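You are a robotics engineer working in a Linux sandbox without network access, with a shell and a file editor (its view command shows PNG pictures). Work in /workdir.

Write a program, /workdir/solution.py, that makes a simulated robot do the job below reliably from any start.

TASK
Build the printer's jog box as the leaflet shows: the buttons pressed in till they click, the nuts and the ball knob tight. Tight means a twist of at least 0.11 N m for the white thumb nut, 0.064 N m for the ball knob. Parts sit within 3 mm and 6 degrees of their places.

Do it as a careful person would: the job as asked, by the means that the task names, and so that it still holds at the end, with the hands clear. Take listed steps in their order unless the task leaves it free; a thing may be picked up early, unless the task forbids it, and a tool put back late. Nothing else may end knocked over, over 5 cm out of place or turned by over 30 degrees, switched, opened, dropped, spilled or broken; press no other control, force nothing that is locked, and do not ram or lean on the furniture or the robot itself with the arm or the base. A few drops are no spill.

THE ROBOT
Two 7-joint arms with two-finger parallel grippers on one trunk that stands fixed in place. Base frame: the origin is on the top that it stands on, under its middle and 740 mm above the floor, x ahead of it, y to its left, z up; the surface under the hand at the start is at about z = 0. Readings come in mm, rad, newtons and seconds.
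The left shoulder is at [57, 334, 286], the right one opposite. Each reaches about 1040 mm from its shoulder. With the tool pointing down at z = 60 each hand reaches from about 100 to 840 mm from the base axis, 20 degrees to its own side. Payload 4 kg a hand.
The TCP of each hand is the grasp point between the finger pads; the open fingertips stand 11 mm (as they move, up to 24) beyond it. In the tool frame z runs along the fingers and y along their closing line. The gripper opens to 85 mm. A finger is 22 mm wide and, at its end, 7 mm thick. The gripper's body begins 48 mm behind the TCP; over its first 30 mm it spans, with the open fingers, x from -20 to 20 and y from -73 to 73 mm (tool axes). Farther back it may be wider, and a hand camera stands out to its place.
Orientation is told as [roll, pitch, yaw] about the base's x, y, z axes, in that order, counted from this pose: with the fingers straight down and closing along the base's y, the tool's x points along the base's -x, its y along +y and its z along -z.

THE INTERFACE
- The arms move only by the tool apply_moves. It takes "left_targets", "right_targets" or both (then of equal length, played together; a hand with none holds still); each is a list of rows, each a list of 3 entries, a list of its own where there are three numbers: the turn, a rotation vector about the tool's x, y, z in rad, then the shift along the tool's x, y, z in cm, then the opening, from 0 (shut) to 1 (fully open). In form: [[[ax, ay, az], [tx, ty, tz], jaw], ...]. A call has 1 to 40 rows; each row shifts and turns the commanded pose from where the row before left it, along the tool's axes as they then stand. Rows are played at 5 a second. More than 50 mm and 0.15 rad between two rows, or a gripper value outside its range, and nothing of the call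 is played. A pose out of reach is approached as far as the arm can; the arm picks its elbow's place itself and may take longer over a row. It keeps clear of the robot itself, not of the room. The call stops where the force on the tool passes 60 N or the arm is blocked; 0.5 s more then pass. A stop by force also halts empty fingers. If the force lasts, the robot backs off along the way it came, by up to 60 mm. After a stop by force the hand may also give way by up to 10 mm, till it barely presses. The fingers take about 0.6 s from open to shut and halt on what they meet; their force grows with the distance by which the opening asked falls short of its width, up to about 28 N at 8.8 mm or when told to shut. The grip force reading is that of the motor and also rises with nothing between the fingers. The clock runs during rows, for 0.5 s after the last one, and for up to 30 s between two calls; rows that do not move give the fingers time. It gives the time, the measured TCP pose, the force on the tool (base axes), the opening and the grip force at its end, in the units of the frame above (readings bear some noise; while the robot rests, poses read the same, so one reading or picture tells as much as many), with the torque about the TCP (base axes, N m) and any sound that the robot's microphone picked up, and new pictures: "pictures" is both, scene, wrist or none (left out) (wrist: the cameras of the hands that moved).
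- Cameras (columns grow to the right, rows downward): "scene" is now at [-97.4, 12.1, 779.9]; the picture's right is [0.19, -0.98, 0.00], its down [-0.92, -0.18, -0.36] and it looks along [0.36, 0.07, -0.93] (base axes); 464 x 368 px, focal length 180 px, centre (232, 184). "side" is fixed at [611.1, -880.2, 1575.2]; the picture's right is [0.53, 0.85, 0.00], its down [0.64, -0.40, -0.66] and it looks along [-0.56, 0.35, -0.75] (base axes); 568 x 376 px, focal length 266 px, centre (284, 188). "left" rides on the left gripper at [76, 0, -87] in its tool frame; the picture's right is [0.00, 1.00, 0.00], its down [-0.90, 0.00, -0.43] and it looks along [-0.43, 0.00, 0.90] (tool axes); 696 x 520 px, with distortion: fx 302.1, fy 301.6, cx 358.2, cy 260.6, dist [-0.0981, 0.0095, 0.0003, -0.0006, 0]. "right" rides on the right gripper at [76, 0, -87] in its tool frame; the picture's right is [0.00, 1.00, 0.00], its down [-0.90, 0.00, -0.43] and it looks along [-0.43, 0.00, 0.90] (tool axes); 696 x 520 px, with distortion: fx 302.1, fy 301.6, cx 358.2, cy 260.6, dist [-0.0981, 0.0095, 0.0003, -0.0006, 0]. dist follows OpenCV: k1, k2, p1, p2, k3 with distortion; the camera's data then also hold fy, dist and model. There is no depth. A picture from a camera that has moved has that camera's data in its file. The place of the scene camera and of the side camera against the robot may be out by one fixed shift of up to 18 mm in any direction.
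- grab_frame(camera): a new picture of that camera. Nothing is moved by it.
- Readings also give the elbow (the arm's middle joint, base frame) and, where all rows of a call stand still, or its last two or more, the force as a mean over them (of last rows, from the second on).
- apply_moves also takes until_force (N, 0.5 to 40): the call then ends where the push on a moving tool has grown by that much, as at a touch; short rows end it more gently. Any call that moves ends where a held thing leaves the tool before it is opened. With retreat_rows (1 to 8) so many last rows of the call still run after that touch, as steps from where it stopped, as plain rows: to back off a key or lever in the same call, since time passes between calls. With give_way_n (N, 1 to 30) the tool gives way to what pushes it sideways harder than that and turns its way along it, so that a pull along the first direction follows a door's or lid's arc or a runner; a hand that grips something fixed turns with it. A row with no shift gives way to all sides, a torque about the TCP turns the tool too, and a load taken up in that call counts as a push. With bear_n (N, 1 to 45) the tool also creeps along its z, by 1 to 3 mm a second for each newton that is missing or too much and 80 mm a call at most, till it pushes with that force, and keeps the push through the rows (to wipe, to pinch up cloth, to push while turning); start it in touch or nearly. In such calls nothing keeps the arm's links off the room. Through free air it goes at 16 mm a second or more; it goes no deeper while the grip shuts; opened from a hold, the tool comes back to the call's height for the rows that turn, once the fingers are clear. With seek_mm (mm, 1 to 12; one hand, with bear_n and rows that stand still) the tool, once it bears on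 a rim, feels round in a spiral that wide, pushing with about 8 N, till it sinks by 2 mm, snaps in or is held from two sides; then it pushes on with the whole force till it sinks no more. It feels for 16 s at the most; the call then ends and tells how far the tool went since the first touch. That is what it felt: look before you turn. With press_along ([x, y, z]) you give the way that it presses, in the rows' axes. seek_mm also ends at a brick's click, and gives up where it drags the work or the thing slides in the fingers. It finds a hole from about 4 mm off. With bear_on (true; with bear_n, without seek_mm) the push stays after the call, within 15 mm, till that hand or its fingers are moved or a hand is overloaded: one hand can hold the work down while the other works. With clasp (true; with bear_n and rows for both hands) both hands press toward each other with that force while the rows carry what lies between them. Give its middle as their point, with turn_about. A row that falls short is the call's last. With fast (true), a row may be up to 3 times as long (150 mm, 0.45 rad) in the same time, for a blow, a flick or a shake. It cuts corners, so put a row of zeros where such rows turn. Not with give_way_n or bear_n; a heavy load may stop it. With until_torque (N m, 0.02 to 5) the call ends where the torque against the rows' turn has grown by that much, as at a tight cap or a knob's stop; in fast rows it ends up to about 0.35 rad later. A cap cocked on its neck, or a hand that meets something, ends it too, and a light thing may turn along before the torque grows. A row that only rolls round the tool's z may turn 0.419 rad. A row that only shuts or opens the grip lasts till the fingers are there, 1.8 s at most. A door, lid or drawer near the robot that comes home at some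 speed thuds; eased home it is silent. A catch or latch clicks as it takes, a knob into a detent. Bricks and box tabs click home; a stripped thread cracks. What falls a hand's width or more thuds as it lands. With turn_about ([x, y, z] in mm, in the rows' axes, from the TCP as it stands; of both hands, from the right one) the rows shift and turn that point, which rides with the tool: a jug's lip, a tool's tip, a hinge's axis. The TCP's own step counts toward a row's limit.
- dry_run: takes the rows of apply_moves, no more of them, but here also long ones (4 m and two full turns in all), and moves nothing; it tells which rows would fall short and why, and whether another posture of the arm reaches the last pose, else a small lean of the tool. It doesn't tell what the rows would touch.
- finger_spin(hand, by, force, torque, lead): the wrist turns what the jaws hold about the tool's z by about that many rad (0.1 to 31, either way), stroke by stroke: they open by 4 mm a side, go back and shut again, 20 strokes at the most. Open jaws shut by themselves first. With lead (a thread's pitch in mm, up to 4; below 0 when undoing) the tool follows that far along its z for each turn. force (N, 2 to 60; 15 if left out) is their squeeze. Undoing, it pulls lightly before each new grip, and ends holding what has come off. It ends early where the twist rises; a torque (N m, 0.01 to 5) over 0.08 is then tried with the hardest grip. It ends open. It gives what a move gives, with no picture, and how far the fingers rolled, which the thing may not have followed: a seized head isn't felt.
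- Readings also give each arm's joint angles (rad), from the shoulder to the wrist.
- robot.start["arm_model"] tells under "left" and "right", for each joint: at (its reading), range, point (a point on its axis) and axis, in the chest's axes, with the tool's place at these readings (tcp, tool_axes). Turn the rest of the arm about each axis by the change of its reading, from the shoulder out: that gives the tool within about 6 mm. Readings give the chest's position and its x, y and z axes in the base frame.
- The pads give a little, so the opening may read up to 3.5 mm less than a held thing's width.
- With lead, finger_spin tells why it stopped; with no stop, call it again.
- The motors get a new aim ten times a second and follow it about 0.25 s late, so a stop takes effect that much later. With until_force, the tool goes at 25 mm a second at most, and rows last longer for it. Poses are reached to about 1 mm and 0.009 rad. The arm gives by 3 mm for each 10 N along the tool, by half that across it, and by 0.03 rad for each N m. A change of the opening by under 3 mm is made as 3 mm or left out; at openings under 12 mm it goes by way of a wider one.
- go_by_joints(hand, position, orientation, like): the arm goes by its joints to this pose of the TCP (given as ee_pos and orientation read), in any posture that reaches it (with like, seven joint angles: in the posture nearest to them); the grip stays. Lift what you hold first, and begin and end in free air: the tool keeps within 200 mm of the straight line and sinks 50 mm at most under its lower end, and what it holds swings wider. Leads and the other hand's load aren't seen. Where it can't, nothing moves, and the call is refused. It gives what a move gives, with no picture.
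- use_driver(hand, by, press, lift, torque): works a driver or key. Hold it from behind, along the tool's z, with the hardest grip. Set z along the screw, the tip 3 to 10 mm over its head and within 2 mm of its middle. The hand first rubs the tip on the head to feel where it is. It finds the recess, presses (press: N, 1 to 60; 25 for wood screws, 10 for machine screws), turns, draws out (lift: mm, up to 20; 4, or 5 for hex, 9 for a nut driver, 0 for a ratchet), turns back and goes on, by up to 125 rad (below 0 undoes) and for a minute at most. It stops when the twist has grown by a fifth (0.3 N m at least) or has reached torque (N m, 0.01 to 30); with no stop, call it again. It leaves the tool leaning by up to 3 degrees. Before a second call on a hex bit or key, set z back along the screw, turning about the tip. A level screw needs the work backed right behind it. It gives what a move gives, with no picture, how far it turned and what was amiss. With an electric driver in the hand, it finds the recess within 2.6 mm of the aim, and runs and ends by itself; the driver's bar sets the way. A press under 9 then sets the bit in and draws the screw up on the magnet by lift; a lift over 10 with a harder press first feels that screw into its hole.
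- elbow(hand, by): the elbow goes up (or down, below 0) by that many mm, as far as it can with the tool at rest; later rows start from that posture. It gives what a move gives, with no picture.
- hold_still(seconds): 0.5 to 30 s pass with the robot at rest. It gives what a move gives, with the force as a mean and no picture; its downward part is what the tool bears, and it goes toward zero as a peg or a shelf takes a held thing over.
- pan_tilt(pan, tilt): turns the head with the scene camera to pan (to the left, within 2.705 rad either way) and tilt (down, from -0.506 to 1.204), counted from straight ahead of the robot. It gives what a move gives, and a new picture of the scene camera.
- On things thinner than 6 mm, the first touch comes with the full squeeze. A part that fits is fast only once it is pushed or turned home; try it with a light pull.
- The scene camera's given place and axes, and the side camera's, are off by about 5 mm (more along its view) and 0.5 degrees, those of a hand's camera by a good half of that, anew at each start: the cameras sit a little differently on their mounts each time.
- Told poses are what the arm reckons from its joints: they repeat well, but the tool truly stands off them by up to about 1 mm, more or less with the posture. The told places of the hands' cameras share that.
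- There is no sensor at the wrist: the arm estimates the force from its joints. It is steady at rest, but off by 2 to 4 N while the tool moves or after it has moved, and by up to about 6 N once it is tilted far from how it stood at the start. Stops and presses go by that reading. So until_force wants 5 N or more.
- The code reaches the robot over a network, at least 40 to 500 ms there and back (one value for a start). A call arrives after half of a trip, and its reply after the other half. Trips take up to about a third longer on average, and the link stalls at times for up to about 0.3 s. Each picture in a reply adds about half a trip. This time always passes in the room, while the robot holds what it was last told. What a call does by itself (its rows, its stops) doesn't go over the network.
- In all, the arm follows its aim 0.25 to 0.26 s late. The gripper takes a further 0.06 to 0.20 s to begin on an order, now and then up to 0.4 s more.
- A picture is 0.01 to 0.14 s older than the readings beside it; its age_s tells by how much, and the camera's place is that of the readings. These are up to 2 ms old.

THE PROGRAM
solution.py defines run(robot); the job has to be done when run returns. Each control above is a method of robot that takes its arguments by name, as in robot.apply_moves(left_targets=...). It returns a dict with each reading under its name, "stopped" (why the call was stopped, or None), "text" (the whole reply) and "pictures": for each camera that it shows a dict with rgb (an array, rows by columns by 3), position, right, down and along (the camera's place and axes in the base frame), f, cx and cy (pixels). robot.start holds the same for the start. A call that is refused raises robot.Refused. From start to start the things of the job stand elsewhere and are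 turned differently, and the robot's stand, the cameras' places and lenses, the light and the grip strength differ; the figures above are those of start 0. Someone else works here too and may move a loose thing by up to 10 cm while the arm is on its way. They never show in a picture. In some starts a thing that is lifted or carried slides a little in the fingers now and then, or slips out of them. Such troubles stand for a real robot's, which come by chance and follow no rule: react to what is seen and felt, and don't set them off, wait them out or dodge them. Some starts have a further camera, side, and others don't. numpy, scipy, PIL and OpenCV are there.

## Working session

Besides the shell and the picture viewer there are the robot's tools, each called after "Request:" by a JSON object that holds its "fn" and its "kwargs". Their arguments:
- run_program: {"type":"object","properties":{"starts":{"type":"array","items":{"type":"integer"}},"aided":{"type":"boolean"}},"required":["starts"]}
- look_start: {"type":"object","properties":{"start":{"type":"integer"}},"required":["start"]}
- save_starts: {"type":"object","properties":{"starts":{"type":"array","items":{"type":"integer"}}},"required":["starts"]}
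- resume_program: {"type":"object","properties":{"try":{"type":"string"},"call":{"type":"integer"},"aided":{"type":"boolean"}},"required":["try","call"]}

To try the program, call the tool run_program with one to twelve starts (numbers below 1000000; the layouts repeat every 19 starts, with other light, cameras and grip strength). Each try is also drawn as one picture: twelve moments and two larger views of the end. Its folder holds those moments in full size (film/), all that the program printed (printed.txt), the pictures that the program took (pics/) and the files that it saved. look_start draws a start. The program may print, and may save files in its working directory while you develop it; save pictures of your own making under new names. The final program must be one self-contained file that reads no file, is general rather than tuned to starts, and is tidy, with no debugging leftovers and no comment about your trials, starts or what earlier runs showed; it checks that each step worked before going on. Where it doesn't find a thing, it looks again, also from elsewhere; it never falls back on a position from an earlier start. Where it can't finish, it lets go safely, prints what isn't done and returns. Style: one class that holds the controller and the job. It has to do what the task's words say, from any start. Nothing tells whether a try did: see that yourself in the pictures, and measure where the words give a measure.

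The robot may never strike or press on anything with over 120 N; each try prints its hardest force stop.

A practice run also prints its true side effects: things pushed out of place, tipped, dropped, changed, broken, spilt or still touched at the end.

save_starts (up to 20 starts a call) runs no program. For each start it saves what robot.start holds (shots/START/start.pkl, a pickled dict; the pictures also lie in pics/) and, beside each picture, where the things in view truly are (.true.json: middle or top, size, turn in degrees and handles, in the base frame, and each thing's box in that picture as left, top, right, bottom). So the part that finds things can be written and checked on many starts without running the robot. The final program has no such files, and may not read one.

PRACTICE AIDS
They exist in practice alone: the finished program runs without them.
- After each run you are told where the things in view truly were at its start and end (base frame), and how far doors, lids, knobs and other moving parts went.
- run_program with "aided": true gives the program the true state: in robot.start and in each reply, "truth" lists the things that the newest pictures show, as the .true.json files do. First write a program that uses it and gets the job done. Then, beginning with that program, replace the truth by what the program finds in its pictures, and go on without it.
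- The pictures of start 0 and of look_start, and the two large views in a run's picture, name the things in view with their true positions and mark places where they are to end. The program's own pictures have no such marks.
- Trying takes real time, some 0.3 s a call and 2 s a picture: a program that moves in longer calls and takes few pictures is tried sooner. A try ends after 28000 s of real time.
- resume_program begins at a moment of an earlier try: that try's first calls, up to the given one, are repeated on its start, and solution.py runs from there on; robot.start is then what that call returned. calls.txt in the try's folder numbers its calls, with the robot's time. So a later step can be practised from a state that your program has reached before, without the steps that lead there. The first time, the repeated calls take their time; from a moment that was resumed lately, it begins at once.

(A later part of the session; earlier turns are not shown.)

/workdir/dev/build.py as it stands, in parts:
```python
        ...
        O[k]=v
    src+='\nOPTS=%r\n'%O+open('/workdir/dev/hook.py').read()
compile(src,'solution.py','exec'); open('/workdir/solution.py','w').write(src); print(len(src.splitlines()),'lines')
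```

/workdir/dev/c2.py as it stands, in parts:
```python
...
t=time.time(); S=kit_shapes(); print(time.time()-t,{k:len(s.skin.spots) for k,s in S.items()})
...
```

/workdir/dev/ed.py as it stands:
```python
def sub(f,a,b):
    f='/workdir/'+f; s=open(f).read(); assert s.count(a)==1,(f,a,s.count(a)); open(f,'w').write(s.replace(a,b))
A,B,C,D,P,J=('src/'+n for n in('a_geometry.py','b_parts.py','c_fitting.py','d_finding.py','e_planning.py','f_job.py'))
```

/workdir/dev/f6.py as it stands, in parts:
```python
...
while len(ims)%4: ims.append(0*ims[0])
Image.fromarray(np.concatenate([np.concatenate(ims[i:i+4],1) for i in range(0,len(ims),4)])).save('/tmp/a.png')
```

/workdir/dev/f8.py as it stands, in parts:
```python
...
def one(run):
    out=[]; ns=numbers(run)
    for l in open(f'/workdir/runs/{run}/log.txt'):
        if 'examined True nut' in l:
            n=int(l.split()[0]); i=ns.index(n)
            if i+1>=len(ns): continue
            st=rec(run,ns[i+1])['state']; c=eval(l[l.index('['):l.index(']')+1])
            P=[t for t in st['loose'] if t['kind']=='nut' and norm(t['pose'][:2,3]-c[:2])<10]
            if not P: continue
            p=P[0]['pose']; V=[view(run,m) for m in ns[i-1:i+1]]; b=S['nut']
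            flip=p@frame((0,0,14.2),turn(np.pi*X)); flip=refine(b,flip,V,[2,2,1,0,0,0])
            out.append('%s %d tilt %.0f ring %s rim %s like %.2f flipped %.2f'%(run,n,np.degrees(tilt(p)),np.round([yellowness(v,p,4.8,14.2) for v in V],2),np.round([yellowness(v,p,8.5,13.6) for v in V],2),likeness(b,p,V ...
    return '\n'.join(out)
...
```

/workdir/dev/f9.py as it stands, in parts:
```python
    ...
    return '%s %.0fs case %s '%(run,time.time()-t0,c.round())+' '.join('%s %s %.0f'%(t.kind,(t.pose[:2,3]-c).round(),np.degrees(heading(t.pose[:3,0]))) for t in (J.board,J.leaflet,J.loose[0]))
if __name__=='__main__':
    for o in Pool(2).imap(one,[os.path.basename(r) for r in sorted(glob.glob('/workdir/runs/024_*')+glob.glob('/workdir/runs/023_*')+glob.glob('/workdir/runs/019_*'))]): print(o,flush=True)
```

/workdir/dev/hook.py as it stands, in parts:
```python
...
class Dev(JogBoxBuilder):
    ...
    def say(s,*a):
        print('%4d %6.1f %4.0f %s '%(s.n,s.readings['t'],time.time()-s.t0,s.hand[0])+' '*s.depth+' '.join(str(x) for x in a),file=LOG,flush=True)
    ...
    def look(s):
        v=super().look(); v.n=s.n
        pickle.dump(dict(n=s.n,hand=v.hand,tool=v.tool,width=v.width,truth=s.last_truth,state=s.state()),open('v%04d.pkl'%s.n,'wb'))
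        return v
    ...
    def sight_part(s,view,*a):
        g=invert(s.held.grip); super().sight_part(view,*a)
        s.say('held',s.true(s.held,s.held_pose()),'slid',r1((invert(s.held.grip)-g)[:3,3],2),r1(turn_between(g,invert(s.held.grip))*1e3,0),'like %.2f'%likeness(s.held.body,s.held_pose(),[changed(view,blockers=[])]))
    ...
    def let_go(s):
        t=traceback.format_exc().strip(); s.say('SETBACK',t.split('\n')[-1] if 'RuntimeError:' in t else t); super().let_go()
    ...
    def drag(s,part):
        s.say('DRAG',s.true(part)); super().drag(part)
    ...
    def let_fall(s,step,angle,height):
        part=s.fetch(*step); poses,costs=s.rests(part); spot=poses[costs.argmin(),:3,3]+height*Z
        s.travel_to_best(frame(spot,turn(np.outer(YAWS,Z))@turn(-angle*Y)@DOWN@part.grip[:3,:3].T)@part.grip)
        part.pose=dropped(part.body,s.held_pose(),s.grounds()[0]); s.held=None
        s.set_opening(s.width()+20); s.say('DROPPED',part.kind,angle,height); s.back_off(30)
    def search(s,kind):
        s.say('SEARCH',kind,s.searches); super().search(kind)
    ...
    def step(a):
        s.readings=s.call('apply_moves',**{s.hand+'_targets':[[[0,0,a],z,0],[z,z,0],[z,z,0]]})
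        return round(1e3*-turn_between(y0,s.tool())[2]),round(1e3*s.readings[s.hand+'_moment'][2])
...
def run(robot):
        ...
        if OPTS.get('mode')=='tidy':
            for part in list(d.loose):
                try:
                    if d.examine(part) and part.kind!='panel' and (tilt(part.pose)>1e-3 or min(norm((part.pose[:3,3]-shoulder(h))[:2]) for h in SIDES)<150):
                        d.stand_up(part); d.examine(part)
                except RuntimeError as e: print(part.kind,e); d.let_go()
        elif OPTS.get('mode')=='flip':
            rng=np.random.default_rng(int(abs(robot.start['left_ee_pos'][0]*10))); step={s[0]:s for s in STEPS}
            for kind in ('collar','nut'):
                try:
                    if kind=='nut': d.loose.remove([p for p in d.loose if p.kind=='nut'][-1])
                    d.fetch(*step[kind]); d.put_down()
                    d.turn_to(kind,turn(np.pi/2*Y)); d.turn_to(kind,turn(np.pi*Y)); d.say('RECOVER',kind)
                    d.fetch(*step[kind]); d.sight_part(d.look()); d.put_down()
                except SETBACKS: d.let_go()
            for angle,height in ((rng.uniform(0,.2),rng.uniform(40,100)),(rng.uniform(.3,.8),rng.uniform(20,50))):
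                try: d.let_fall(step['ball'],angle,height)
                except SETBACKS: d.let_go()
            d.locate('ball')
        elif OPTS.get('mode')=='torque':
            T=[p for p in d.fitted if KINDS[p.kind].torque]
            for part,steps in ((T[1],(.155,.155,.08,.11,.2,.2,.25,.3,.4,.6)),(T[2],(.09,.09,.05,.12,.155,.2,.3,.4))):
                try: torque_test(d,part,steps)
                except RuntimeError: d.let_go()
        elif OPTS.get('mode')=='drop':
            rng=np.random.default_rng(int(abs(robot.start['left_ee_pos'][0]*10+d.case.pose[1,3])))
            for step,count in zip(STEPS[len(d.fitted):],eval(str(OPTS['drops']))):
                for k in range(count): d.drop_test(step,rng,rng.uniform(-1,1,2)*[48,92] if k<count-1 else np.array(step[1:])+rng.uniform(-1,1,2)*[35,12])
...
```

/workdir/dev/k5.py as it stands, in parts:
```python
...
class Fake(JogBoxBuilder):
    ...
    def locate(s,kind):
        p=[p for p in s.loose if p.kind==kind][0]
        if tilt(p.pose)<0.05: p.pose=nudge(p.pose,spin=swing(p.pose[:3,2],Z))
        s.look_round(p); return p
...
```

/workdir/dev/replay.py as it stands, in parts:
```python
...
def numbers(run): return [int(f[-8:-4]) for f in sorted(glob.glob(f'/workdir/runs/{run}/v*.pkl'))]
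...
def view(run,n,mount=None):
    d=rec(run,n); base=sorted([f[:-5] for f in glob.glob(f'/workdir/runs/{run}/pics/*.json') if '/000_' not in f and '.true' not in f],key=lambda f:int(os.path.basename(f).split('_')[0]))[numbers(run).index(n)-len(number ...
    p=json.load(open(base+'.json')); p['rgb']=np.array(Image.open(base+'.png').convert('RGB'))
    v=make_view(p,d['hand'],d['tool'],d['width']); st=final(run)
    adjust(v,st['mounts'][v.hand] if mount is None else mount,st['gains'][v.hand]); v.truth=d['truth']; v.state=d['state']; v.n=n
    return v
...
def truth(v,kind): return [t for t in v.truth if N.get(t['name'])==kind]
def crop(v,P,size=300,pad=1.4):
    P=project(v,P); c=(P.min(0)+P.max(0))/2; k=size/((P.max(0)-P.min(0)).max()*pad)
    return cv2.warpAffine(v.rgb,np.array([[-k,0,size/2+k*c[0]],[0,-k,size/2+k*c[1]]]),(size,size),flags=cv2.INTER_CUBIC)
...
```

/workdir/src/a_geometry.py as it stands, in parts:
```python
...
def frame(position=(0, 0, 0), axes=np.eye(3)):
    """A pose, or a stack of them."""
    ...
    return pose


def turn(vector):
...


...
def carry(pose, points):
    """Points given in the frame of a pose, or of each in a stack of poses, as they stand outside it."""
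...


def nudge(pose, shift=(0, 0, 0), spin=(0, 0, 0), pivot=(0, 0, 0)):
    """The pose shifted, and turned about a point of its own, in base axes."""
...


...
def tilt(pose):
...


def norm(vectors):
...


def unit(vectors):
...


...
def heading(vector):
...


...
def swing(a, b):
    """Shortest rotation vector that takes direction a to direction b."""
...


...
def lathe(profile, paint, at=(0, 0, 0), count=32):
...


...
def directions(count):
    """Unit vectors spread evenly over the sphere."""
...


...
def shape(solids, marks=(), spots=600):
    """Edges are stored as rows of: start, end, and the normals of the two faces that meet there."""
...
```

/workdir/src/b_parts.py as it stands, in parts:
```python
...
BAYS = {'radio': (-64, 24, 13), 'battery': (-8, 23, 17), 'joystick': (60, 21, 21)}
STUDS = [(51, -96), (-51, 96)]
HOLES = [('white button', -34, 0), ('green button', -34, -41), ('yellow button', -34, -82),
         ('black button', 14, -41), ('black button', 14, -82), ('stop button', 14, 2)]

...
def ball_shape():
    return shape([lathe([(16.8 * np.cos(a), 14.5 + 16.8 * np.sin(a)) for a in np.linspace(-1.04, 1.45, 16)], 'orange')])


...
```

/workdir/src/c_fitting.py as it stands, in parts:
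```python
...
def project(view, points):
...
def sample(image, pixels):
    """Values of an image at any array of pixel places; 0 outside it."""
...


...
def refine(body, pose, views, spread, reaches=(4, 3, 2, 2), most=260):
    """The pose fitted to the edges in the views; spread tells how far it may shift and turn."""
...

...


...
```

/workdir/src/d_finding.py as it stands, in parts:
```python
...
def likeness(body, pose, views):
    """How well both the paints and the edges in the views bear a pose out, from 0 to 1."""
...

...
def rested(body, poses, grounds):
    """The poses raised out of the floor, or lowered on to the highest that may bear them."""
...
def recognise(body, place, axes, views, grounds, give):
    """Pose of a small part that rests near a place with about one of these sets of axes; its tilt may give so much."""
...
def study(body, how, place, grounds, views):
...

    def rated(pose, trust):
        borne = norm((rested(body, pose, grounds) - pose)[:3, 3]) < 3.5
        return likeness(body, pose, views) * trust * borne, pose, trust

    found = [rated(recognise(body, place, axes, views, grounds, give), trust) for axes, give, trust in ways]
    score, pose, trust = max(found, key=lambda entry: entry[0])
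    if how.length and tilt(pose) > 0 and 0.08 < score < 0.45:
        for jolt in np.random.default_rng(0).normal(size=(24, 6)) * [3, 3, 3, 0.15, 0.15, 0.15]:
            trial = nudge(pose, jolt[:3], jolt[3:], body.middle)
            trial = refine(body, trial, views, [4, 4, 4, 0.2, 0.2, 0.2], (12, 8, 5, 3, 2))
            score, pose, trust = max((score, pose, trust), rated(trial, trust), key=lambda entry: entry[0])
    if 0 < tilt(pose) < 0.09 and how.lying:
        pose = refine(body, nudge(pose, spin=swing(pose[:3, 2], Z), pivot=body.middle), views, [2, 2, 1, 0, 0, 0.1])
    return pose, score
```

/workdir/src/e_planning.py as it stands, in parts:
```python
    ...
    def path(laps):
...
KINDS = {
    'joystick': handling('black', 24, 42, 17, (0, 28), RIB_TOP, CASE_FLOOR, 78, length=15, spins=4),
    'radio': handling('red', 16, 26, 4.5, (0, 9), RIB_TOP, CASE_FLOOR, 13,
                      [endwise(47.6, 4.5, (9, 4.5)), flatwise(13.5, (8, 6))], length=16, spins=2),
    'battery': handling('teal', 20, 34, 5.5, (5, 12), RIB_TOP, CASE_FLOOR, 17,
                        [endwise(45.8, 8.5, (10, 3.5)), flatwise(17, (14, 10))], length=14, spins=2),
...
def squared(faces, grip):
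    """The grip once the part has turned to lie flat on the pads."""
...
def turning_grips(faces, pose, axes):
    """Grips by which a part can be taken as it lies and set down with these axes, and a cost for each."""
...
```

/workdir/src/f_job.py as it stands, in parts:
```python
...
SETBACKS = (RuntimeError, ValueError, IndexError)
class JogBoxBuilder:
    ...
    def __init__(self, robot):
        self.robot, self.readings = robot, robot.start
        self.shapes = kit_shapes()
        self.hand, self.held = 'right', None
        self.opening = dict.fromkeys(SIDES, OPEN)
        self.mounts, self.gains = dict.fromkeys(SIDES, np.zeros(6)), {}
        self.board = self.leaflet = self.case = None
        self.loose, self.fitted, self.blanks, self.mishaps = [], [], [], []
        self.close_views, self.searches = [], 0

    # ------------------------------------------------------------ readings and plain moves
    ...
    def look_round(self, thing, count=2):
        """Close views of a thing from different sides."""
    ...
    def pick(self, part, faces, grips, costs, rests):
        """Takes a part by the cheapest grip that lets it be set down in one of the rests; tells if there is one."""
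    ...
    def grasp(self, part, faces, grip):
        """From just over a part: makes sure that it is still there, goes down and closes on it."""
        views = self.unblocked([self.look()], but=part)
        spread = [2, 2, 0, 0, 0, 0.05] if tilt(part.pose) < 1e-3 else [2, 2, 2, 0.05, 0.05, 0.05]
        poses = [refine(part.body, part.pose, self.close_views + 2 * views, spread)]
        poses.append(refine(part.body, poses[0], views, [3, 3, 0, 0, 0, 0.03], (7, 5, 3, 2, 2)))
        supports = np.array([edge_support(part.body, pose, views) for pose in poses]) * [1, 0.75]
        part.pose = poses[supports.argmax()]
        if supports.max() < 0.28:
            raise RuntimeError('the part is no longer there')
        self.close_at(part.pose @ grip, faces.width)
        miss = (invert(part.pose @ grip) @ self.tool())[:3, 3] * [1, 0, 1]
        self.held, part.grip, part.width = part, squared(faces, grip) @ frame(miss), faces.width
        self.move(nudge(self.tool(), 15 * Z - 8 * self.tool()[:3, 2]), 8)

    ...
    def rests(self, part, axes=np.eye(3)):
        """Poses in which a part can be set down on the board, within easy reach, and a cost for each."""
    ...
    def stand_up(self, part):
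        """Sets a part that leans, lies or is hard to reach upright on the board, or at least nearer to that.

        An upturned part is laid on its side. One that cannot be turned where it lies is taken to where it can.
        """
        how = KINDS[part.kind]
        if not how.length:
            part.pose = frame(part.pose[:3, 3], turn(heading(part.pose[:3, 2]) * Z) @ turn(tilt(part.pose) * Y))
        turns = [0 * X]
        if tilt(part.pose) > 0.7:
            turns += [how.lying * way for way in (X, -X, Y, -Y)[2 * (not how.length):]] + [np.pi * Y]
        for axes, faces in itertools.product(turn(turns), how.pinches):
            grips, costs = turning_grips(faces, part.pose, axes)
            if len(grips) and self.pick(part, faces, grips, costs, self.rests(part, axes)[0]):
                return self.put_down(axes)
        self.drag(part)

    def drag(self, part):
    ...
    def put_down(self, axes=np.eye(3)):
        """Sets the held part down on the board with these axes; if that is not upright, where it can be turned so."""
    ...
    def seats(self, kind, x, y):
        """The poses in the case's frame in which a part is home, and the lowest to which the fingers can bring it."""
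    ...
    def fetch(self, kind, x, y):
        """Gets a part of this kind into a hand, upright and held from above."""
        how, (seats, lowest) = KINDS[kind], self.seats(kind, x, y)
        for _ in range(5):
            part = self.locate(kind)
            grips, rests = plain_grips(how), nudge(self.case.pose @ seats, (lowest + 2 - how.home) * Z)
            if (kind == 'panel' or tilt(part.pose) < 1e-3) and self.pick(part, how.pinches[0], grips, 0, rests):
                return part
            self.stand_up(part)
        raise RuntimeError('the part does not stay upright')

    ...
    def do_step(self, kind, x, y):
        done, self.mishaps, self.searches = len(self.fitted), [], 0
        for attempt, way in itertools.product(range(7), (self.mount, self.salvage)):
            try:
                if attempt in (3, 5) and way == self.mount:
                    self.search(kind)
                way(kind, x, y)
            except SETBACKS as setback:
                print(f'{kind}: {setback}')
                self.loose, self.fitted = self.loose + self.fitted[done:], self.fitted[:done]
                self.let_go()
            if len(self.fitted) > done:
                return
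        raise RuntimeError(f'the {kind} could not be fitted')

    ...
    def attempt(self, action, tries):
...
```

```bash
cd /workdir; for s in 66 67 70 74; do echo == $s; grep -E "examined|SETBACK|TURNED|RECOVER|DROPPED|stand_up|DRAG|SEARCH|held|Error" runs/025_start$s/log.txt | cut -c1-5,18-175; done
```

```text
== 66
  62 r examined True collar [571.9, -334.2, 6.1] tilt 0 yaw -153.1 low 0.1 | TRUE d[-0.1, 0.8, 0.1] tilt 0 yaw -62.0 z[0.0, 12.0] like 0.62
  85 r examined True collar [447.2, -218.3, 13.8] tilt 0 yaw -89.0 low 7.8 | TRUE d[-0.8, 0.7, -0.2] tilt 0 yaw -59.0 z[8.0, 20.0] like 0.58
 103 r TURNED collar
 109 r examined True collar [446.7, -199.4, 23.8] tilt 90 yaw -126.0 low 7.8 | TRUE d[-0.3, 0.6, -0.2] tilt 90 yaw 120.0 z[5.0, 43.0] like 0.63
 109 r NOT TURNED collar
 109 r RECOVER collar
 115 r examined True collar [446.7, -199.6, 24.1] tilt 89 yaw -94.7 low 8.0 | TRUE d[-0.3, 0.4, 0.1] tilt 90 yaw 120.0 z[5.0, 43.0] like 0.61
 115 r stand_up collar
 138 r examined True collar [403.8, -217.1, 14.2] tilt 0 yaw 34.0 low 8.2 | TRUE d[-0.2, 0.9, 0.2] tilt 0 yaw 135.0 z[8.0, 20.0] like 0.64
 147 r held collar [403.2, -217.1, 37.3] tilt 0 yaw 34.0 low 31.3 | TRUE d[-0.8, -0.1, -0.7] tilt 0 yaw 135.0 z[32.0, 44.0] slid [0.12, -0.61, 0.02] [0.0, -0.0, 0.
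 152 r SETBACK Traceback (most recent call last):
Valueruth value of an array with more than one element is ambiguous. Use a.any() or a.all()
 159 r examined True ball [420.7, -310.4, 24.0] tilt 0 yaw 177.3 low 8.4 | TRUE d[-0.3, 0.6, 1.0] tilt 0 yaw 106.0 z[8.0, 39.0] like 0.58
 171 r DROPPED ball 0.1077047799360049 67.94088169625579
 187 r examined False ball [448.7, -306.3, 24.3] tilt 6 yaw -165.2 low 7.9 | TRUE d[59.7, 158.7, 8.3] tilt 138 yaw -65.0 z[-11.0, 43.0] like 0.00
 187 r SEARCH ball 0
 227 r examined True ball [388.8, -464.6, 17.0] tilt 0 yaw -60.5 low 1.4 | TRUE d[-0.2, 0.4, 1.0] tilt 138 yaw -65.0 z[-11.0, 43.0] like 0.56
 242 r DROPPED ball 0.31096141557730206 36.49067369969702
 249 r examined True ball [453.7, -334.5, 24.8] tilt 0 yaw -174.7 low 9.2 | TRUE d[-0.3, 0.5, 0.8] tilt 105 yaw -71.0 z[-1.0, 50.0] like 0.61
== 67
  61 l examined True collar [479.6, -146.8, 14.5] tilt 0 yaw 143.4 low 8.5 | TRUE d[0.6, 1.2, 0.5] tilt 0 yaw -70.0 z[8.0, 20.0] like 0.61
  82 l examined True collar [452.4, -141.5, 14.5] tilt 0 yaw 156.3 low 8.5 | TRUE d[0.4, 0.5, 0.5] tilt 0 yaw 267.0 z[8.0, 20.0] like 0.65
  99 l TURNED collar
 105 l examined True collar [450.9, -141.5, 24.5] tilt 91 yaw -42.9 low 8.5 | TRUE d[-0.1, 0.5, 0.5] tilt 90 yaw 150.0 z[5.0, 43.0] like 0.58
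 121 r TURNED collar
 121 r RECOVER collar
 130 r examined True collar [452.9, -119.5, 13.8] tilt 180 yaw -89.3 low 7.8 | TRUE d[-0.1, 0.5, -0.2] tilt 180 yaw 227.0 z[8.0, 20.0] like 0.41
 130 r stand_up collar
 151 l examined True collar [299.3, -117.9, 24.2] tilt 89 yaw -165.2 low 8.1 | TRUE d[0.3, 0.1, 0.2] tilt 90 yaw 2.0 z[5.0, 43.0] like 0.54
 151 l stand_up collar
 171 l examined True collar [298.6, -140.8, 14.4] tilt 0 yaw 91.2 low 8.4 | TRUE d[0.6, 0.2, 0.4] tilt 0 yaw 106.0 z[8.0, 20.0] like 0.62
 182 l held collar [299.1, -140.8, 37.0] tilt 0 yaw 91.3 low 30.9 | TRUE d[0.1, 0.2, 0.0] tilt 0 yaw 106.0 z[31.0, 43.0] slid [-0.4, 0.04, 0.05] [0.0, 0.0, -0.0] l
 187 l SETBACK Traceback (most recent call last):
Valueruth value of an array with more than one element is ambiguous. Use a.any() or a.all()
 194 l examined True ball [398.2, -208.5, 24.7] tilt 0 yaw -30.0 low 9.1 | TRUE d[0.2, 0.5, 1.7] tilt 0 yaw 68.0 z[8.0, 39.0] like 0.55
 209 l DROPPED ball 0.1382452483274887 67.75555941417537
 225 l examined True ball [392.1, -178.9, 25.8] tilt 0 yaw 119.4 low 10.2 | TRUE d[0.1, 1.1, 1.8] tilt 105 yaw -42.0 z[1.0, 48.0] like 0.50
 236 l DROPPED ball 0.35944692621696955 22.066278243616605
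 243 l examined True ball [426.8, -163.1, 25.6] tilt 0 yaw -175.6 low 10.0 | TRUE d[0.8, 0.9, 1.6] tilt 105 yaw 249.0 z[2.0, 47.0] like 0.63
== 70
  62 r examined True collar [470.1, -263.0, 13.7] tilt 0 yaw -150.6 low 7.7 | TRUE d[0.1, 1.0, -0.3] tilt 0 yaw 157.0 z[8.0, 20.0] like 0.58
  81 r examined True collar [449.4, -228.9, 14.3] tilt 0 yaw -149.0 low 8.3 | TRUE d[0.4, 1.1, 0.3] tilt 0 yaw 127.0 z[8.0, 20.0] like 0.66
  98 r TURNED collar
 104 r examined True collar [446.8, -210.2, 24.1] tilt 90 yaw -3.3 low 8.1 | TRUE d[-0.2, 0.8, 0.1] tilt 90 yaw -60.0 z[1.0, 47.0] like 0.58
 117 r TURNED collar
 117 r RECOVER collar
 123 r examined True collar [448.8, -185.4, 13.8] tilt 178 yaw -96.5 low 7.5 | TRUE d[-0.2, 0.6, -0.2] tilt 180 yaw -46.0 z[8.0, 20.0] like 0.63
 123 r stand_up collar
 148 l examined True collar [450.3, -186.7, 24.1] tilt 89 yaw -91.4 low 8.0 | TRUE d[-0.7, 0.3, 0.1] tilt 90 yaw 88.0 z[6.0, 42.0] like 0.63
 148 l stand_up collar
 173 r examined True collar [448.6, -183.8, 14.4] tilt 0 yaw -23.1 low 8.4 | TRUE d[0.6, 1.2, 0.4] tilt 0 yaw 73.0 z[8.0, 20.0] like 0.59
 185 r held collar [447.8, -183.7, 37.3] tilt 0 yaw -22.5 low 31.3 | TRUE d[-0.2, 0.3, -0.7] tilt 0 yaw 72.0 z[32.0, 44.0] slid [-0.66, -0.36, 0.04] [0.0, 0.0, 0.0
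 190 r SETBACK Traceback (most recent call last):
Valueruth value of an array with more than one element is ambiguous. Use a.any() or a.all()
 197 r examined True ball [369.9, -268.5, 24.3] tilt 0 yaw 120.5 low 8.7 | TRUE d[-0.1, 0.5, 1.3] tilt 0 yaw 78.0 z[8.0, 39.0] like 0.62
 212 r DROPPED ball 0.0022479909144435205 63.245378292711536
 228 r examined True ball [471.0, -104.2, 25.5] tilt 0 yaw -128.4 low 9.9 | TRUE d[-0.0, 0.8, 1.5] tilt 138 yaw -15.0 z[-2.0, 50.0] like 0.62
 243 r DROPPED ball 0.5901313601578289 29.25599916795394
 250 r examined True ball [436.3, -106.7, 25.4] tilt 0 yaw -47.6 low 9.8 | TRUE d[0.3, 1.3, 1.4] tilt 48 yaw -46.0 z[-4.0, 52.0] like 0.63
== 74
  62 r examined True collar [517.9, -230.1, 5.7] tilt 0 yaw -13.9 low -0.3 | TRUE d[-0.1, -0.1, -0.3] tilt 0 yaw 40.0 z[0.0, 12.0] like 0.60
  85 r examined True collar [361.4, -239.1, 13.9] tilt 0 yaw 25.4 low 7.9 | TRUE d[-0.6, -0.1, -0.1] tilt 0 yaw 24.0 z[8.0, 20.0] like 0.66
 103 l TURNED collar
 111 r examined True collar [358.9, -216.9, 24.3] tilt 89 yaw -176.0 low 8.2 | TRUE d[-1.1, 0.1, 0.3] tilt 90 yaw 149.0 z[4.0, 44.0] like 0.62
 125 r TURNED collar
 125 r RECOVER collar
 131 r examined True collar [360.5, -238.4, 17.6] tilt 0 yaw 29.5 low 11.6 | TRUE d[-0.5, 0.6, 3.6] tilt 180 yaw -15.0 z[8.0, 20.0] like 0.56
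 144 r held collar [360.0, -238.6, 40.5] tilt 0 yaw 29.2 low 34.5 | TRUE d[-1.0, 0.4, 2.5] tilt 177 yaw -15.0 z[31.0, 45.0] slid [-0.07, 0.09, 0.02] [0.0, 0.0, -0.
 149 r SETBACK Traceback (most recent call last):
Valueruth value of an array with more than one element is ambiguous. Use a.any() or a.all()
 156 r examined True ball [451.1, -340.9, 24.1] tilt 0 yaw 169.4 low 8.5 | TRUE d[0.1, -0.9, 1.1] tilt 0 yaw 156.0 z[8.0, 39.0] like 0.51
 167 r DROPPED ball 0.15968308445693222 45.71985235411938
 183 r examined True ball [461.7, -265.4, 24.4] tilt 0 yaw -37.5 low 8.8 | TRUE d[0.7, -0.4, 0.4] tilt 138 yaw 30.0 z[-3.0, 51.0] like 0.38
 198 r DROPPED ball 0.46680800846399095 29.348116670615912
 205 r examined True ball [461.3, -244.5, 25.0] tilt 0 yaw -149.7 low 9.4 | TRUE d[1.3, -0.5, 1.0] tilt 48 yaw 152.0 z[-2.0, 50.0] like 0.56
```

```bash
cd /workdir/dev
cat > f10.py <<'E'
from replay import *
ims=[]
for run,n in (('025_start66',159),('025_start66',227),('025_start66',249),('025_start67',225),('025_start67',243),('025_start70',228),('025_start70',250),('025_start74',183),('025_start74',205),('025_start74',131)):
    ns=numbers(run); i=ns.index(n)
    for m in ns[i-1:i+1]:
        v=view(run,m); t=truth(v,'ball' if n!=131 else 'collar')[0]
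        im=crop(v,np.array(t['centre'])+directions(30)*22,240,1.0); cv2.putText(im,'%s %d t%d y%d'%(run[-2:],m,t['tilt'],t['yaw']),(4,18),0,0.55,(255,0,255),2); ims.append(im)
Image.fromarray(np.concatenate([np.concatenate(ims[i:i+4],1) for i in range(0,len(ims),4)])).save('/tmp/a.png'); print(t, truth(v,'ball'))
E
rm -f /tmp/a.png; timeout 200 python f10.py
```

```text
{'name': 'dust collar', 'centre': [361.0, -239.0, 14.0], 'size': [32.0, 32.0, 12.0], 'yaw': -105.0, 'tilt': 180, 'foot_top_z': [8.0, 20.0]} [{'name': 'ball knob', 'centre': [451.0, -340.0, 23.0], 'size': [34.0, 33.0, 30.0], 'yaw': 66.0, 'tilt': 0, 'foot_top_z': [8.0, 39.0]}]
```

View /tmp/a.png

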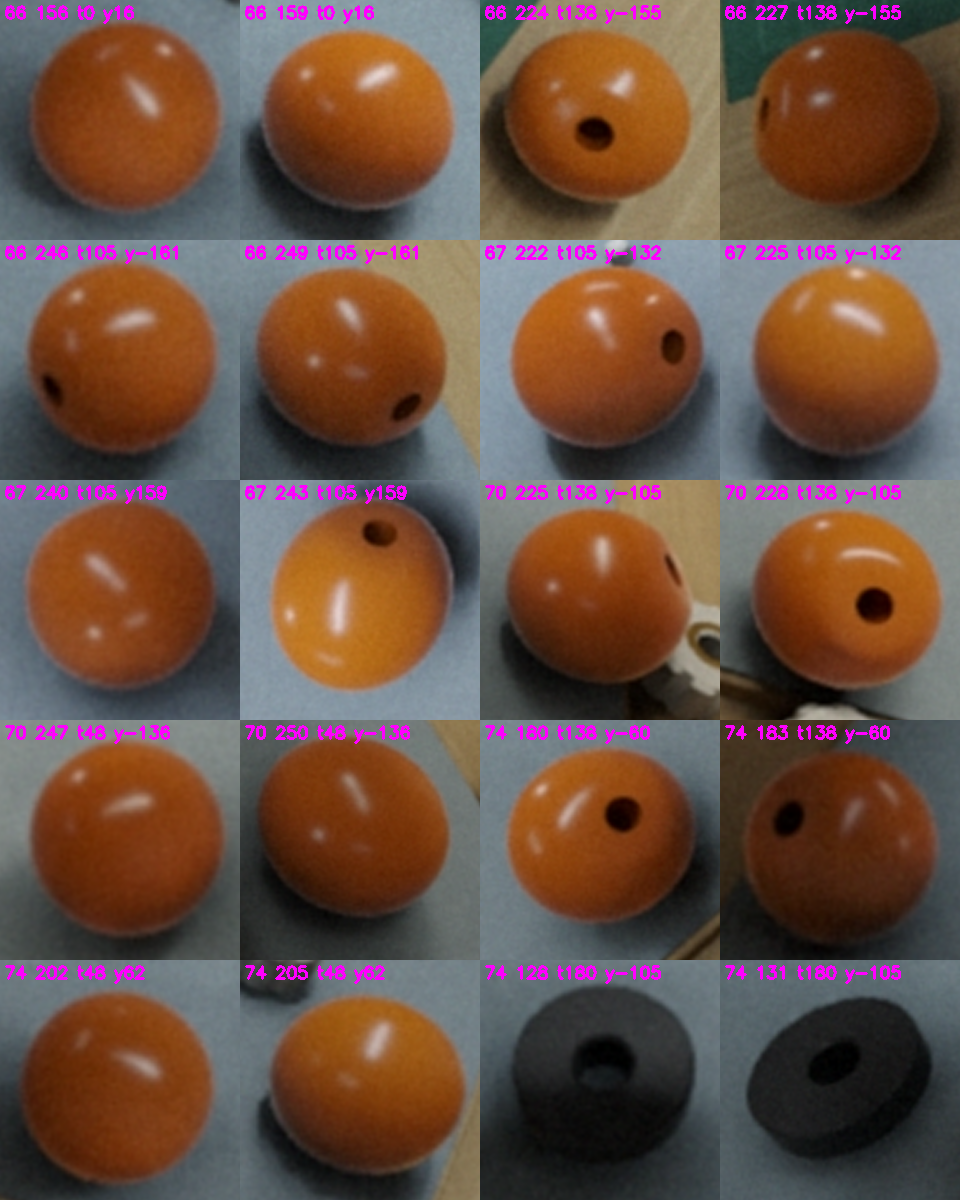

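```bash
cd /workdir/dev; cp -r ../src ../src_025; python - <<'E'
from ed import *
sub(D,'''    def rated(pose, trust):
        borne = norm((rested(body, pose, grounds) - pose)[:3, 3]) < 3.5
        return likeness(body, pose, views) * trust * borne, pose, trust

    found = [rated(recognise(body, place, axes, views, grounds, give), trust) for axes, give, trust in ways]
    score, pose, trust = max(found, key=lambda entry: entry[0])
    if how.length and tilt(pose) > 0 and 0.08 < score < 0.45:
        for jolt in np.random.default_rng(0).normal(size=(24, 6)) * [3, 3, 3, 0.15, 0.15, 0.15]:
            trial = nudge(pose, jolt[:3], jolt[3:], body.middle)
            trial = refine(body, trial, views, [4, 4, 4, 0.2, 0.2, 0.2], (12, 8, 5, 3, 2))
            score, pose, trust = max((score, pose, trust), rated(trial, trust), key=lambda entry: entry[0])
    if 0 < tilt(pose) < 0.09 and how.lying:
        pose = refine(body, nudge(pose, spin=swing(pose[:3, 2], Z), pivot=body.middle), views, [2, 2, 1, 0, 0, 0.1])
    return pose, score
''','''    def rated(pose, trust):
        gap = norm((rested(body, pose, grounds) - pose)[:3, 3])
        score = likeness(body, pose, views) * trust * (gap < 3.5)
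        return Record(pose=pose, trust=trust, score=score, rank=score * min(1.4 - gap / 4, 1))

    found = [rated(recognise(body, place, axes, views, grounds, give), trust) for axes, give, trust in ways]
    best = max(found, key=lambda entry: entry.rank)
    if how.length and tilt(best.pose) > 0 and 0.08 < best.score < 0.45:
        for jolt in np.random.default_rng(0).normal(size=(24, 6)) * [3, 3, 3, 0.15, 0.15, 0.15]:
            trial = nudge(best.pose, jolt[:3], jolt[3:], body.middle)
            trial = refine(body, trial, views, [4, 4, 4, 0.2, 0.2, 0.2], (12, 8, 5, 3, 2))
            best = max(best, rated(trial, best.trust), key=lambda entry: entry.rank)
    if 0 < tilt(best.pose) < 0.09 and how.lying:
        level = nudge(best.pose, spin=swing(best.pose[:3, 2], Z), pivot=body.middle)
        return refine(body, level, views, [2, 2, 1, 0, 0, 0.1]), best.score
    return best.pose, best.score


def find_hole(centre, views):
    """Direction from the ball's centre to its hole, which shows as a dark spot; None if no view has it."""
    ways, best, hole = directions(1500), 0.4, None
    near, around = ways @ ways.T > 0.992, abs(ways @ ways.T - 0.92) < 0.02
    for view in views:
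        pixels = project(view, centre + BALL_CENTRE * ways)
        facing = ways @ unit(view.pose[:3, 3] - centre) * (sample(view.clear, pixels) > 0.99)
        red, shown = np.log(sample(view.rgb[..., 0], pixels) + 10.0), facing > 0.15
        for index in np.flatnonzero(facing > 0.4):
            rim = red[around[index] & shown]
            darkness = np.percentile(rim, 15) - red[near[index]].mean() if len(rim) > 15 else 0
            if darkness > best:
                best, hole = darkness, ways[index]
    return hole
''')
sub(B,"""STUDS = [(51, -96), (-51, 96)]
""","""STUDS = [(51, -96), (-51, 96)]
BALL_RADIUS, BALL_CENTRE = 16.8, 14.5
""")
sub(B,"""    return shape([lathe([(16.8 * np.cos(a), 14.5 + 16.8 * np.sin(a)) for a in np.linspace(-1.04, 1.45, 16)], 'orange')])
""","""    profile = [(BALL_RADIUS * np.cos(a), BALL_CENTRE + BALL_RADIUS * np.sin(a)) for a in np.linspace(-1.04, 1.45, 16)]
    return shape([lathe(profile, 'orange')])
""")
E
cat > f11.py <<'E'
from replay import *
import inspect
src=open('/workdir/src/d_finding.py').read(); i=src.index('def find_hole'); exec(src[i:].replace('directions(1500), 0.4','directions(1500), -9').replace('return hole','return hole,best'))
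from multiprocessing import Pool
def one(run):
    out=[]; ns=numbers(run)
    for l in open(f'/workdir/runs/{run}/log.txt'):
        if 'examined True ball' in l:
            n=int(l.split()[0]); i=ns.index(n); c=np.array(eval(l[l.index('['):l.index(']')+1]))-[0,0,1.1]
            V=[view(run,m) for m in ns[i-1:i+1]]; t0=time.time(); r=[find_hole(c,[v]) for v in V]
            out.append('%s %d true %s  '%(run,n,l.split('TRUE')[1].split('tilt')[1][:14])+' | '.join('%.2f tilt %.0f az %.0f'%(b,np.degrees(np.arccos(-h[2])),np.degrees(heading(h))) for h,b in r)+' %.1fs'%(time.time()-t0))
    return '\n'.join(out)
if __name__=='__main__':
    for o in Pool(2).map(one,[os.path.basename(r) for r in sorted(glob.glob('/workdir/runs/025_*')+glob.glob('/workdir/runs/019_*')+glob.glob('/workdir/runs/023_*'))]):
        if o: print(o)
E
timeout 300 python f11.py
```

```text
019_start57 570 true  0 yaw 211.0 z  0.01 tilt 121 az -150 | 0.01 tilt 81 az -59 0.2s
019_start58 755 true  0 yaw 211.0 z  0.01 tilt 153 az 22 | 0.02 tilt 83 az -32 0.1s
019_start61 790 true  0 yaw 116.0 z  0.00 tilt 86 az 154 | 0.00 tilt 80 az -79 0.1s
019_start62 674 true  0 yaw 67.0 z[  -0.01 tilt 90 az 84 | 0.03 tilt 81 az -27 0.1s
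019_start65 641 true  0 yaw -14.0 z  0.00 tilt 100 az 65 | 0.01 tilt 69 az -133 0.1s
019_start73 724 true  0 yaw 105.0 z  0.01 tilt 142 az -41 | 0.01 tilt 87 az -81 0.1s
019_start75 651 true  0 yaw 109.0 z  0.02 tilt 133 az -19 | -0.01 tilt 81 az -59 0.1s
023_start59 693 true  0 yaw 252.0 z  0.01 tilt 92 az 164 | 0.03 tilt 85 az -76 0.1s
023_start66 661 true  0 yaw 106.0 z  -0.00 tilt 71 az 117 | 0.01 tilt 86 az -16 0.2s
023_start67 680 true  0 yaw 68.0 z[  -0.01 tilt 85 az 81 | -0.01 tilt 148 az 112 0.2s
023_start68 732 true  0 yaw 207.0 z  -0.01 tilt 92 az 79 | 0.01 tilt 85 az -24 0.1s
023_start70 641 true  0 yaw 78.0 z[  -0.01 tilt 132 az -72 | 0.05 tilt 77 az -95 0.1s
023_start74 626 true  0 yaw 156.0 z  0.02 tilt 136 az -24 | -0.00 tilt 83 az -137 0.1s
025_start66 159 true  0 yaw 106.0 z  0.02 tilt 129 az 155 | 0.01 tilt 70 az -60 0.2s
025_start66 227 true  138 yaw -65.0  1.46 tilt 139 az -101 | 0.02 tilt 81 az 46 0.1s
025_start66 249 true  105 yaw -71.0  0.89 tilt 105 az -82 | 0.81 tilt 103 az -77 0.1s
025_start67 194 true  0 yaw 68.0 z[  0.01 tilt 84 az 74 | -0.01 tilt 79 az -119 0.2s
025_start67 225 true  105 yaw -42.0  0.76 tilt 105 az 141 | 0.00 tilt 67 az 29 0.1s
025_start67 243 true  105 yaw 249.0  0.01 tilt 103 az -77 | 0.82 tilt 106 az 76 0.1s
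025_start70 197 true  0 yaw 78.0 z[  0.01 tilt 82 az 13 | 0.04 tilt 69 az -113 0.1s
025_start70 228 true  138 yaw -15.0  0.03 tilt 144 az -1 | 1.50 tilt 140 az 4 0.1s
025_start70 250 true  48 yaw -46.0   0.03 tilt 91 az -13 | 0.02 tilt 74 az -142 0.1s
025_start74 156 true  0 yaw 156.0 z  0.02 tilt 126 az -147 | 0.01 tilt 70 az -145 0.1s
025_start74 183 true  138 yaw 30.0   1.44 tilt 143 az 64 | 1.55 tilt 140 az 56 0.1s
025_start74 205 true  48 yaw 152.0   0.04 tilt 98 az -48 | -0.02 tilt 156 az 147 0.1s
```

```bash
cd /workdir/dev; python - <<'E'
from ed import *
sub(J,'''        how = KINDS[part.kind]
        if not how.length:
            part.pose = frame(part.pose[:3, 3], turn(heading(part.pose[:3, 2]) * Z) @ turn(tilt(part.pose) * Y))
        turns = [0 * X]
        if tilt(part.pose) > 0.7:
            turns += [how.lying * way for way in (X, -X, Y, -Y)[2 * (not how.length):]] + [np.pi * Y]
        for axes, faces in itertools.product(turn(turns), how.pinches):
            grips, costs = turning_grips(faces, part.pose, axes)
            if len(grips) and self.pick(part, faces, grips, costs, self.rests(part, axes)[0]):
                return self.put_down(axes)
        self.drag(part)
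''','''        how, turns = KINDS[part.kind], [0 * X]
        if tilt(part.pose) > 0.7:
            turns += [how.lying * way for way in (X, -X, Y, -Y)[2 * (not how.length):]] + [np.pi * Y]
        self.reset(part, turns)

    def right_ball(self):
        """A ball that has been let go may rest any way up: rolls it till its hole shows, and then turns that down."""
        for _ in range(6):
            ball = self.locate('ball')
            centre, tilts = carry(ball.pose, BALL_CENTRE * Z), [1.75, 1.4, 0]
            hole = find_hole(centre, self.close_views + self.look_round(ball, 4))
            if hole is not None:
                ball.pose = frame(centre, turn(swing(Z, -hole))) @ frame(-BALL_CENTRE * Z)
                tilts = [0, 0.25, 1.75, tilt(ball.pose)]
            if self.reset(ball, np.outer(tilts, Y)) and hole is not None and tilt(ball.pose) < 0.4:
                return
        raise RuntimeError('the ball does not stay upright')

    def reset(self, part, turns):
        """Sets a part on the board in the first of these turns from upright that the hand can manage, else drags it."""
        how = KINDS[part.kind]
        if not how.length:
            part.pose = frame(part.pose[:3, 3], turn(heading(part.pose[:3, 2]) * Z) @ turn(tilt(part.pose) * Y))
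        for axes, faces in itertools.product(turn(turns), how.pinches):
            grips, costs = turning_grips(faces, part.pose, axes)
            if len(grips) and self.pick(part, faces, grips, costs, self.rests(part, axes)[0]):
                self.put_down(axes)
                return True
        self.drag(part)
        return False
''')
sub(J,"""        self.close_views, self.searches = [], 0
""","""        self.close_views, self.searches, self.lifted = [], 0, False
""")
sub(J,"""        self.held, part.grip, part.width = part, squared(faces, grip) @ frame(miss), faces.width
""","""        part.grip, part.width = squared(faces, grip) @ frame(miss), faces.width
        self.held, self.lifted = part, True
""")
sub(J,"""        how, (seats, lowest) = KINDS[kind], self.seats(kind, x, y)
        for _ in range(5):
""","""        how, (seats, lowest) = KINDS[kind], self.seats(kind, x, y)
        if kind == 'ball' and self.lifted:
            self.right_ball()
        for _ in range(5):
""")
sub(J,"done, self.mishaps, self.searches = len(self.fitted), [], 0","done, self.mishaps, self.searches, self.lifted = len(self.fitted), [], 0, False")
sub('dev/hook.py',"""            for kind in ('collar','nut'):
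                try:
                    if kind=='nut': d.loose.remove([p for p in d.loose if p.kind=='nut'][-1])
                    d.fetch(*step[kind]); d.put_down()
""","""            for kind in ('nut',):
                try:
                    d.fetch(*step[kind]); d.put_down()
""")
sub('dev/hook.py',"""            for angle,height in ((rng.uniform(0,.2),rng.uniform(40,100)),(rng.uniform(.3,.8),rng.uniform(20,50))):
                try: d.let_fall(step['ball'],angle,height)
                except SETBACKS: d.let_go()
            d.locate('ball')
""","""            d.lifted=False
            for angle,height in ((rng.uniform(.4,.8),rng.uniform(15,30)),(rng.uniform(0,.2),rng.uniform(30,50))):
                try: d.let_fall(step['ball'],angle,height)
                except SETBACKS: d.let_go()
            d.attempt(lambda:d.fetch(*step['ball']),3); d.sight_part(d.look()); d.put_down()
""")
sub('dev/hook.py',"""    def search(s,kind):""","""    def reset(s,part,turns):
        s.say('reset',part.kind,'from %.0f'%np.degrees(tilt(part.pose))); r=super().reset(part,turns); s.say('reset to %.0f'%np.degrees(tilt(part.pose)),r); return r
    def search(s,kind):""")
E
cat k5.py | head -70
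```

```text
"""offline planning of all layouts with perfect sight and a modelled dry run: k5.py seed [layouts]"""
from replay import *
from multiprocessing import Pool
def things_of(s):
    T={}
    for f in glob.glob(f'/workdir/shots/{s}/pics/*.true.json'):
        j=json.load(open(f))
        for t in (j if isinstance(j,list) else j.get('things',j)): T[t['name'],tuple(np.round(t['centre']))]=t
    return [t for t in T.values() if t['name'] in N]
FP={}
class Fake(JogBoxBuilder):
    def __init__(s,lay,rng):
        s.shapes=S; s.hand,s.held='right',None; s.opening=dict.fromkeys(SIDES,OPEN); s.loose,s.fitted,s.blanks,s.mishaps=[],[],[],[]; s.log=[]; s.refused=0
        s.readings={}; s.board=s.leaflet=s.case=None
        for s.hand in SIDES: s.play([frame((330,560*SIDES[s.hand],260),downward(np.pi))])
        T=things_of(lay); c=[t for t in T if N[t['name']]=='case'][0]['centre']
        s.case=s.thing('case',frame((*c[:2],8))); s.board=s.thing('board',frame((*c[:2],0))); s.leaflet=s.thing('leaflet',frame((c[0]+187,c[1],0)))
        s.loose=[s.thing('panel',frame((c[0]+67,c[1]+250,20)))]; g=cv2.dilate(s.grounds()[0],None)
        for t in T:
            k=N[t['name']]
            if k in('case','board','leaflet','panel'): continue
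            tl=np.radians(t.get('tilt',0) if t.get('tilt',0)>4 and k!='ball' else 0); a=turn(np.radians(t['yaw']+90)*Z); h=rng.uniform(0,7)
            if 0<tl<1: d=np.array(t['centre'][:2])-c[:2]; d=d*(abs(d)>[125,350]); h=heading(d)+np.pi/2
            a=turn(tl*np.array([np.cos(h),np.sin(h),0]))@a
            s.loose.append(s.thing(k,dropped(S[k],centred(S[k],a,np.array(t['centre'])),g)))
    def reaches(s,poses):
        w=round(s.width())
        if w not in FP: F=finger_solids(w); FP[w]=np.concatenate([scatter(F,400)[0]]+[x.corners for x in F]),hand_probes(w)[:700:3]
        T=np.array(poses); ok=True
        for pr,rb,rm in zip(FP[w],(57,36),(36,15)):
            p=carry(T,pr)
            ok&=all(norm(p[...,:2]-(60,y)).min()>rb for y in(330,-330)) and (norm(p[...,:2])>rm+17*(p[...,2]<45)).all()
        d=norm(T[:,:3,3]-WRIST*T[:,:3,2]-shoulder(s.hand)); ok&=d.min()>248 and d.max()<730
        s.refused+=not ok
        if ok and (T[:,0,3]-WRIST*T[:,0,2]).max()>s.board.pose[0,3]+345: s.log.append('WALL%d'%((T[:,0,3]-WRIST*T[:,0,2]).max()-s.board.pose[0,3]))
        return ok
    def play(s,poses,**o):
        T=poses[-1]; s.readings=dict(s.readings); s.readings[s.hand+'_ee_pos']=T[:3,3]; s.readings[s.hand+'_orientation']=Rotation.from_matrix(T[:3,:3]@DOWN).as_euler('xyz')
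        s.readings[s.hand+'_grip_width']=s.held.width if s.held else s.opening[s.hand]; s.readings[s.hand+'_joint angles']=[0]*6+[posture(s.hand,T)[0]]
    def look(s): return None
    def locate(s,kind):
        p=[p for p in s.loose if p.kind==kind][0]
        if tilt(p.pose)<0.05: p.pose=nudge(p.pose,spin=swing(p.pose[:3,2],Z))
        s.look_round(p); return p
    def grasp(s,part,faces,grip):
        T=part.pose@grip; s.held=part; part.grip=squared(faces,grip); part.width=faces.width; s.opening[s.hand]=0; s.play([nudge(T,15*Z)]); s.log.append('%s%d/w%d'%(s.hand[0],np.degrees(lean(T)),faces.width))
    def lower(s,d,*a,**k): s.play([nudge(s.tool(),-(d-4)*Z)]); s.held and s.log.append('put(%d,%d)%d'%(*s.held_pose()[:2,3],np.degrees(lean(s.tool()))))
    def sight_part(s,*a): pass
    def sight_case(s,*a): return s.case.pose
    def sight_shaft(s,*a): return 0,60
    def enter(s,part,seat,case): s.play([case@seat@part.grip]); return True
    def fasten(s,part): s.back_off(45)
def one(a):
    seed,lay=a; J=Fake(lay,np.random.default_rng(seed*100+lay)); out=[]
    for kind,x,y in STEPS:
        P=[p for p in J.loose if p.kind==kind]
        if not P: continue
        J.log=[]; J.refused=0; at=P[0].pose[:3,3].round().astype(int); tl=np.degrees(tilt(P[0].pose)); t0=time.time()
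        try: J.mount(kind,x,y)
        except RuntimeError as e:
            J.log.append('FAIL '+str(e)); J.loose=[p for p in J.loose if p is not P[0]]; J.held=None; J.opening[J.hand]=OPEN; J.play([frame((380,250*SIDES[J.hand],260),downward(np.pi))])
            if kind=='panel': break
        if len(J.log)>3 or J.refused>2 or any(l[0] in'FW' for l in J.log) or '-v' in sys.argv and len(J.log)>1: out.append('%s(%d,%d)t%d: %s r%d %.0fs'%(kind,*at[:2],tl,' '.join(J.log),J.refused,time.time()-t0))
    return '%d '%lay+'\n   '.join(out)
if __name__=='__main__':
    A=[int(a) for a in sys.argv[1:] if a!='-v']
    for r in Pool(2).imap(one,[(A[0],l) for l in A[1:] or range(19)]): print(r,flush=True)
```

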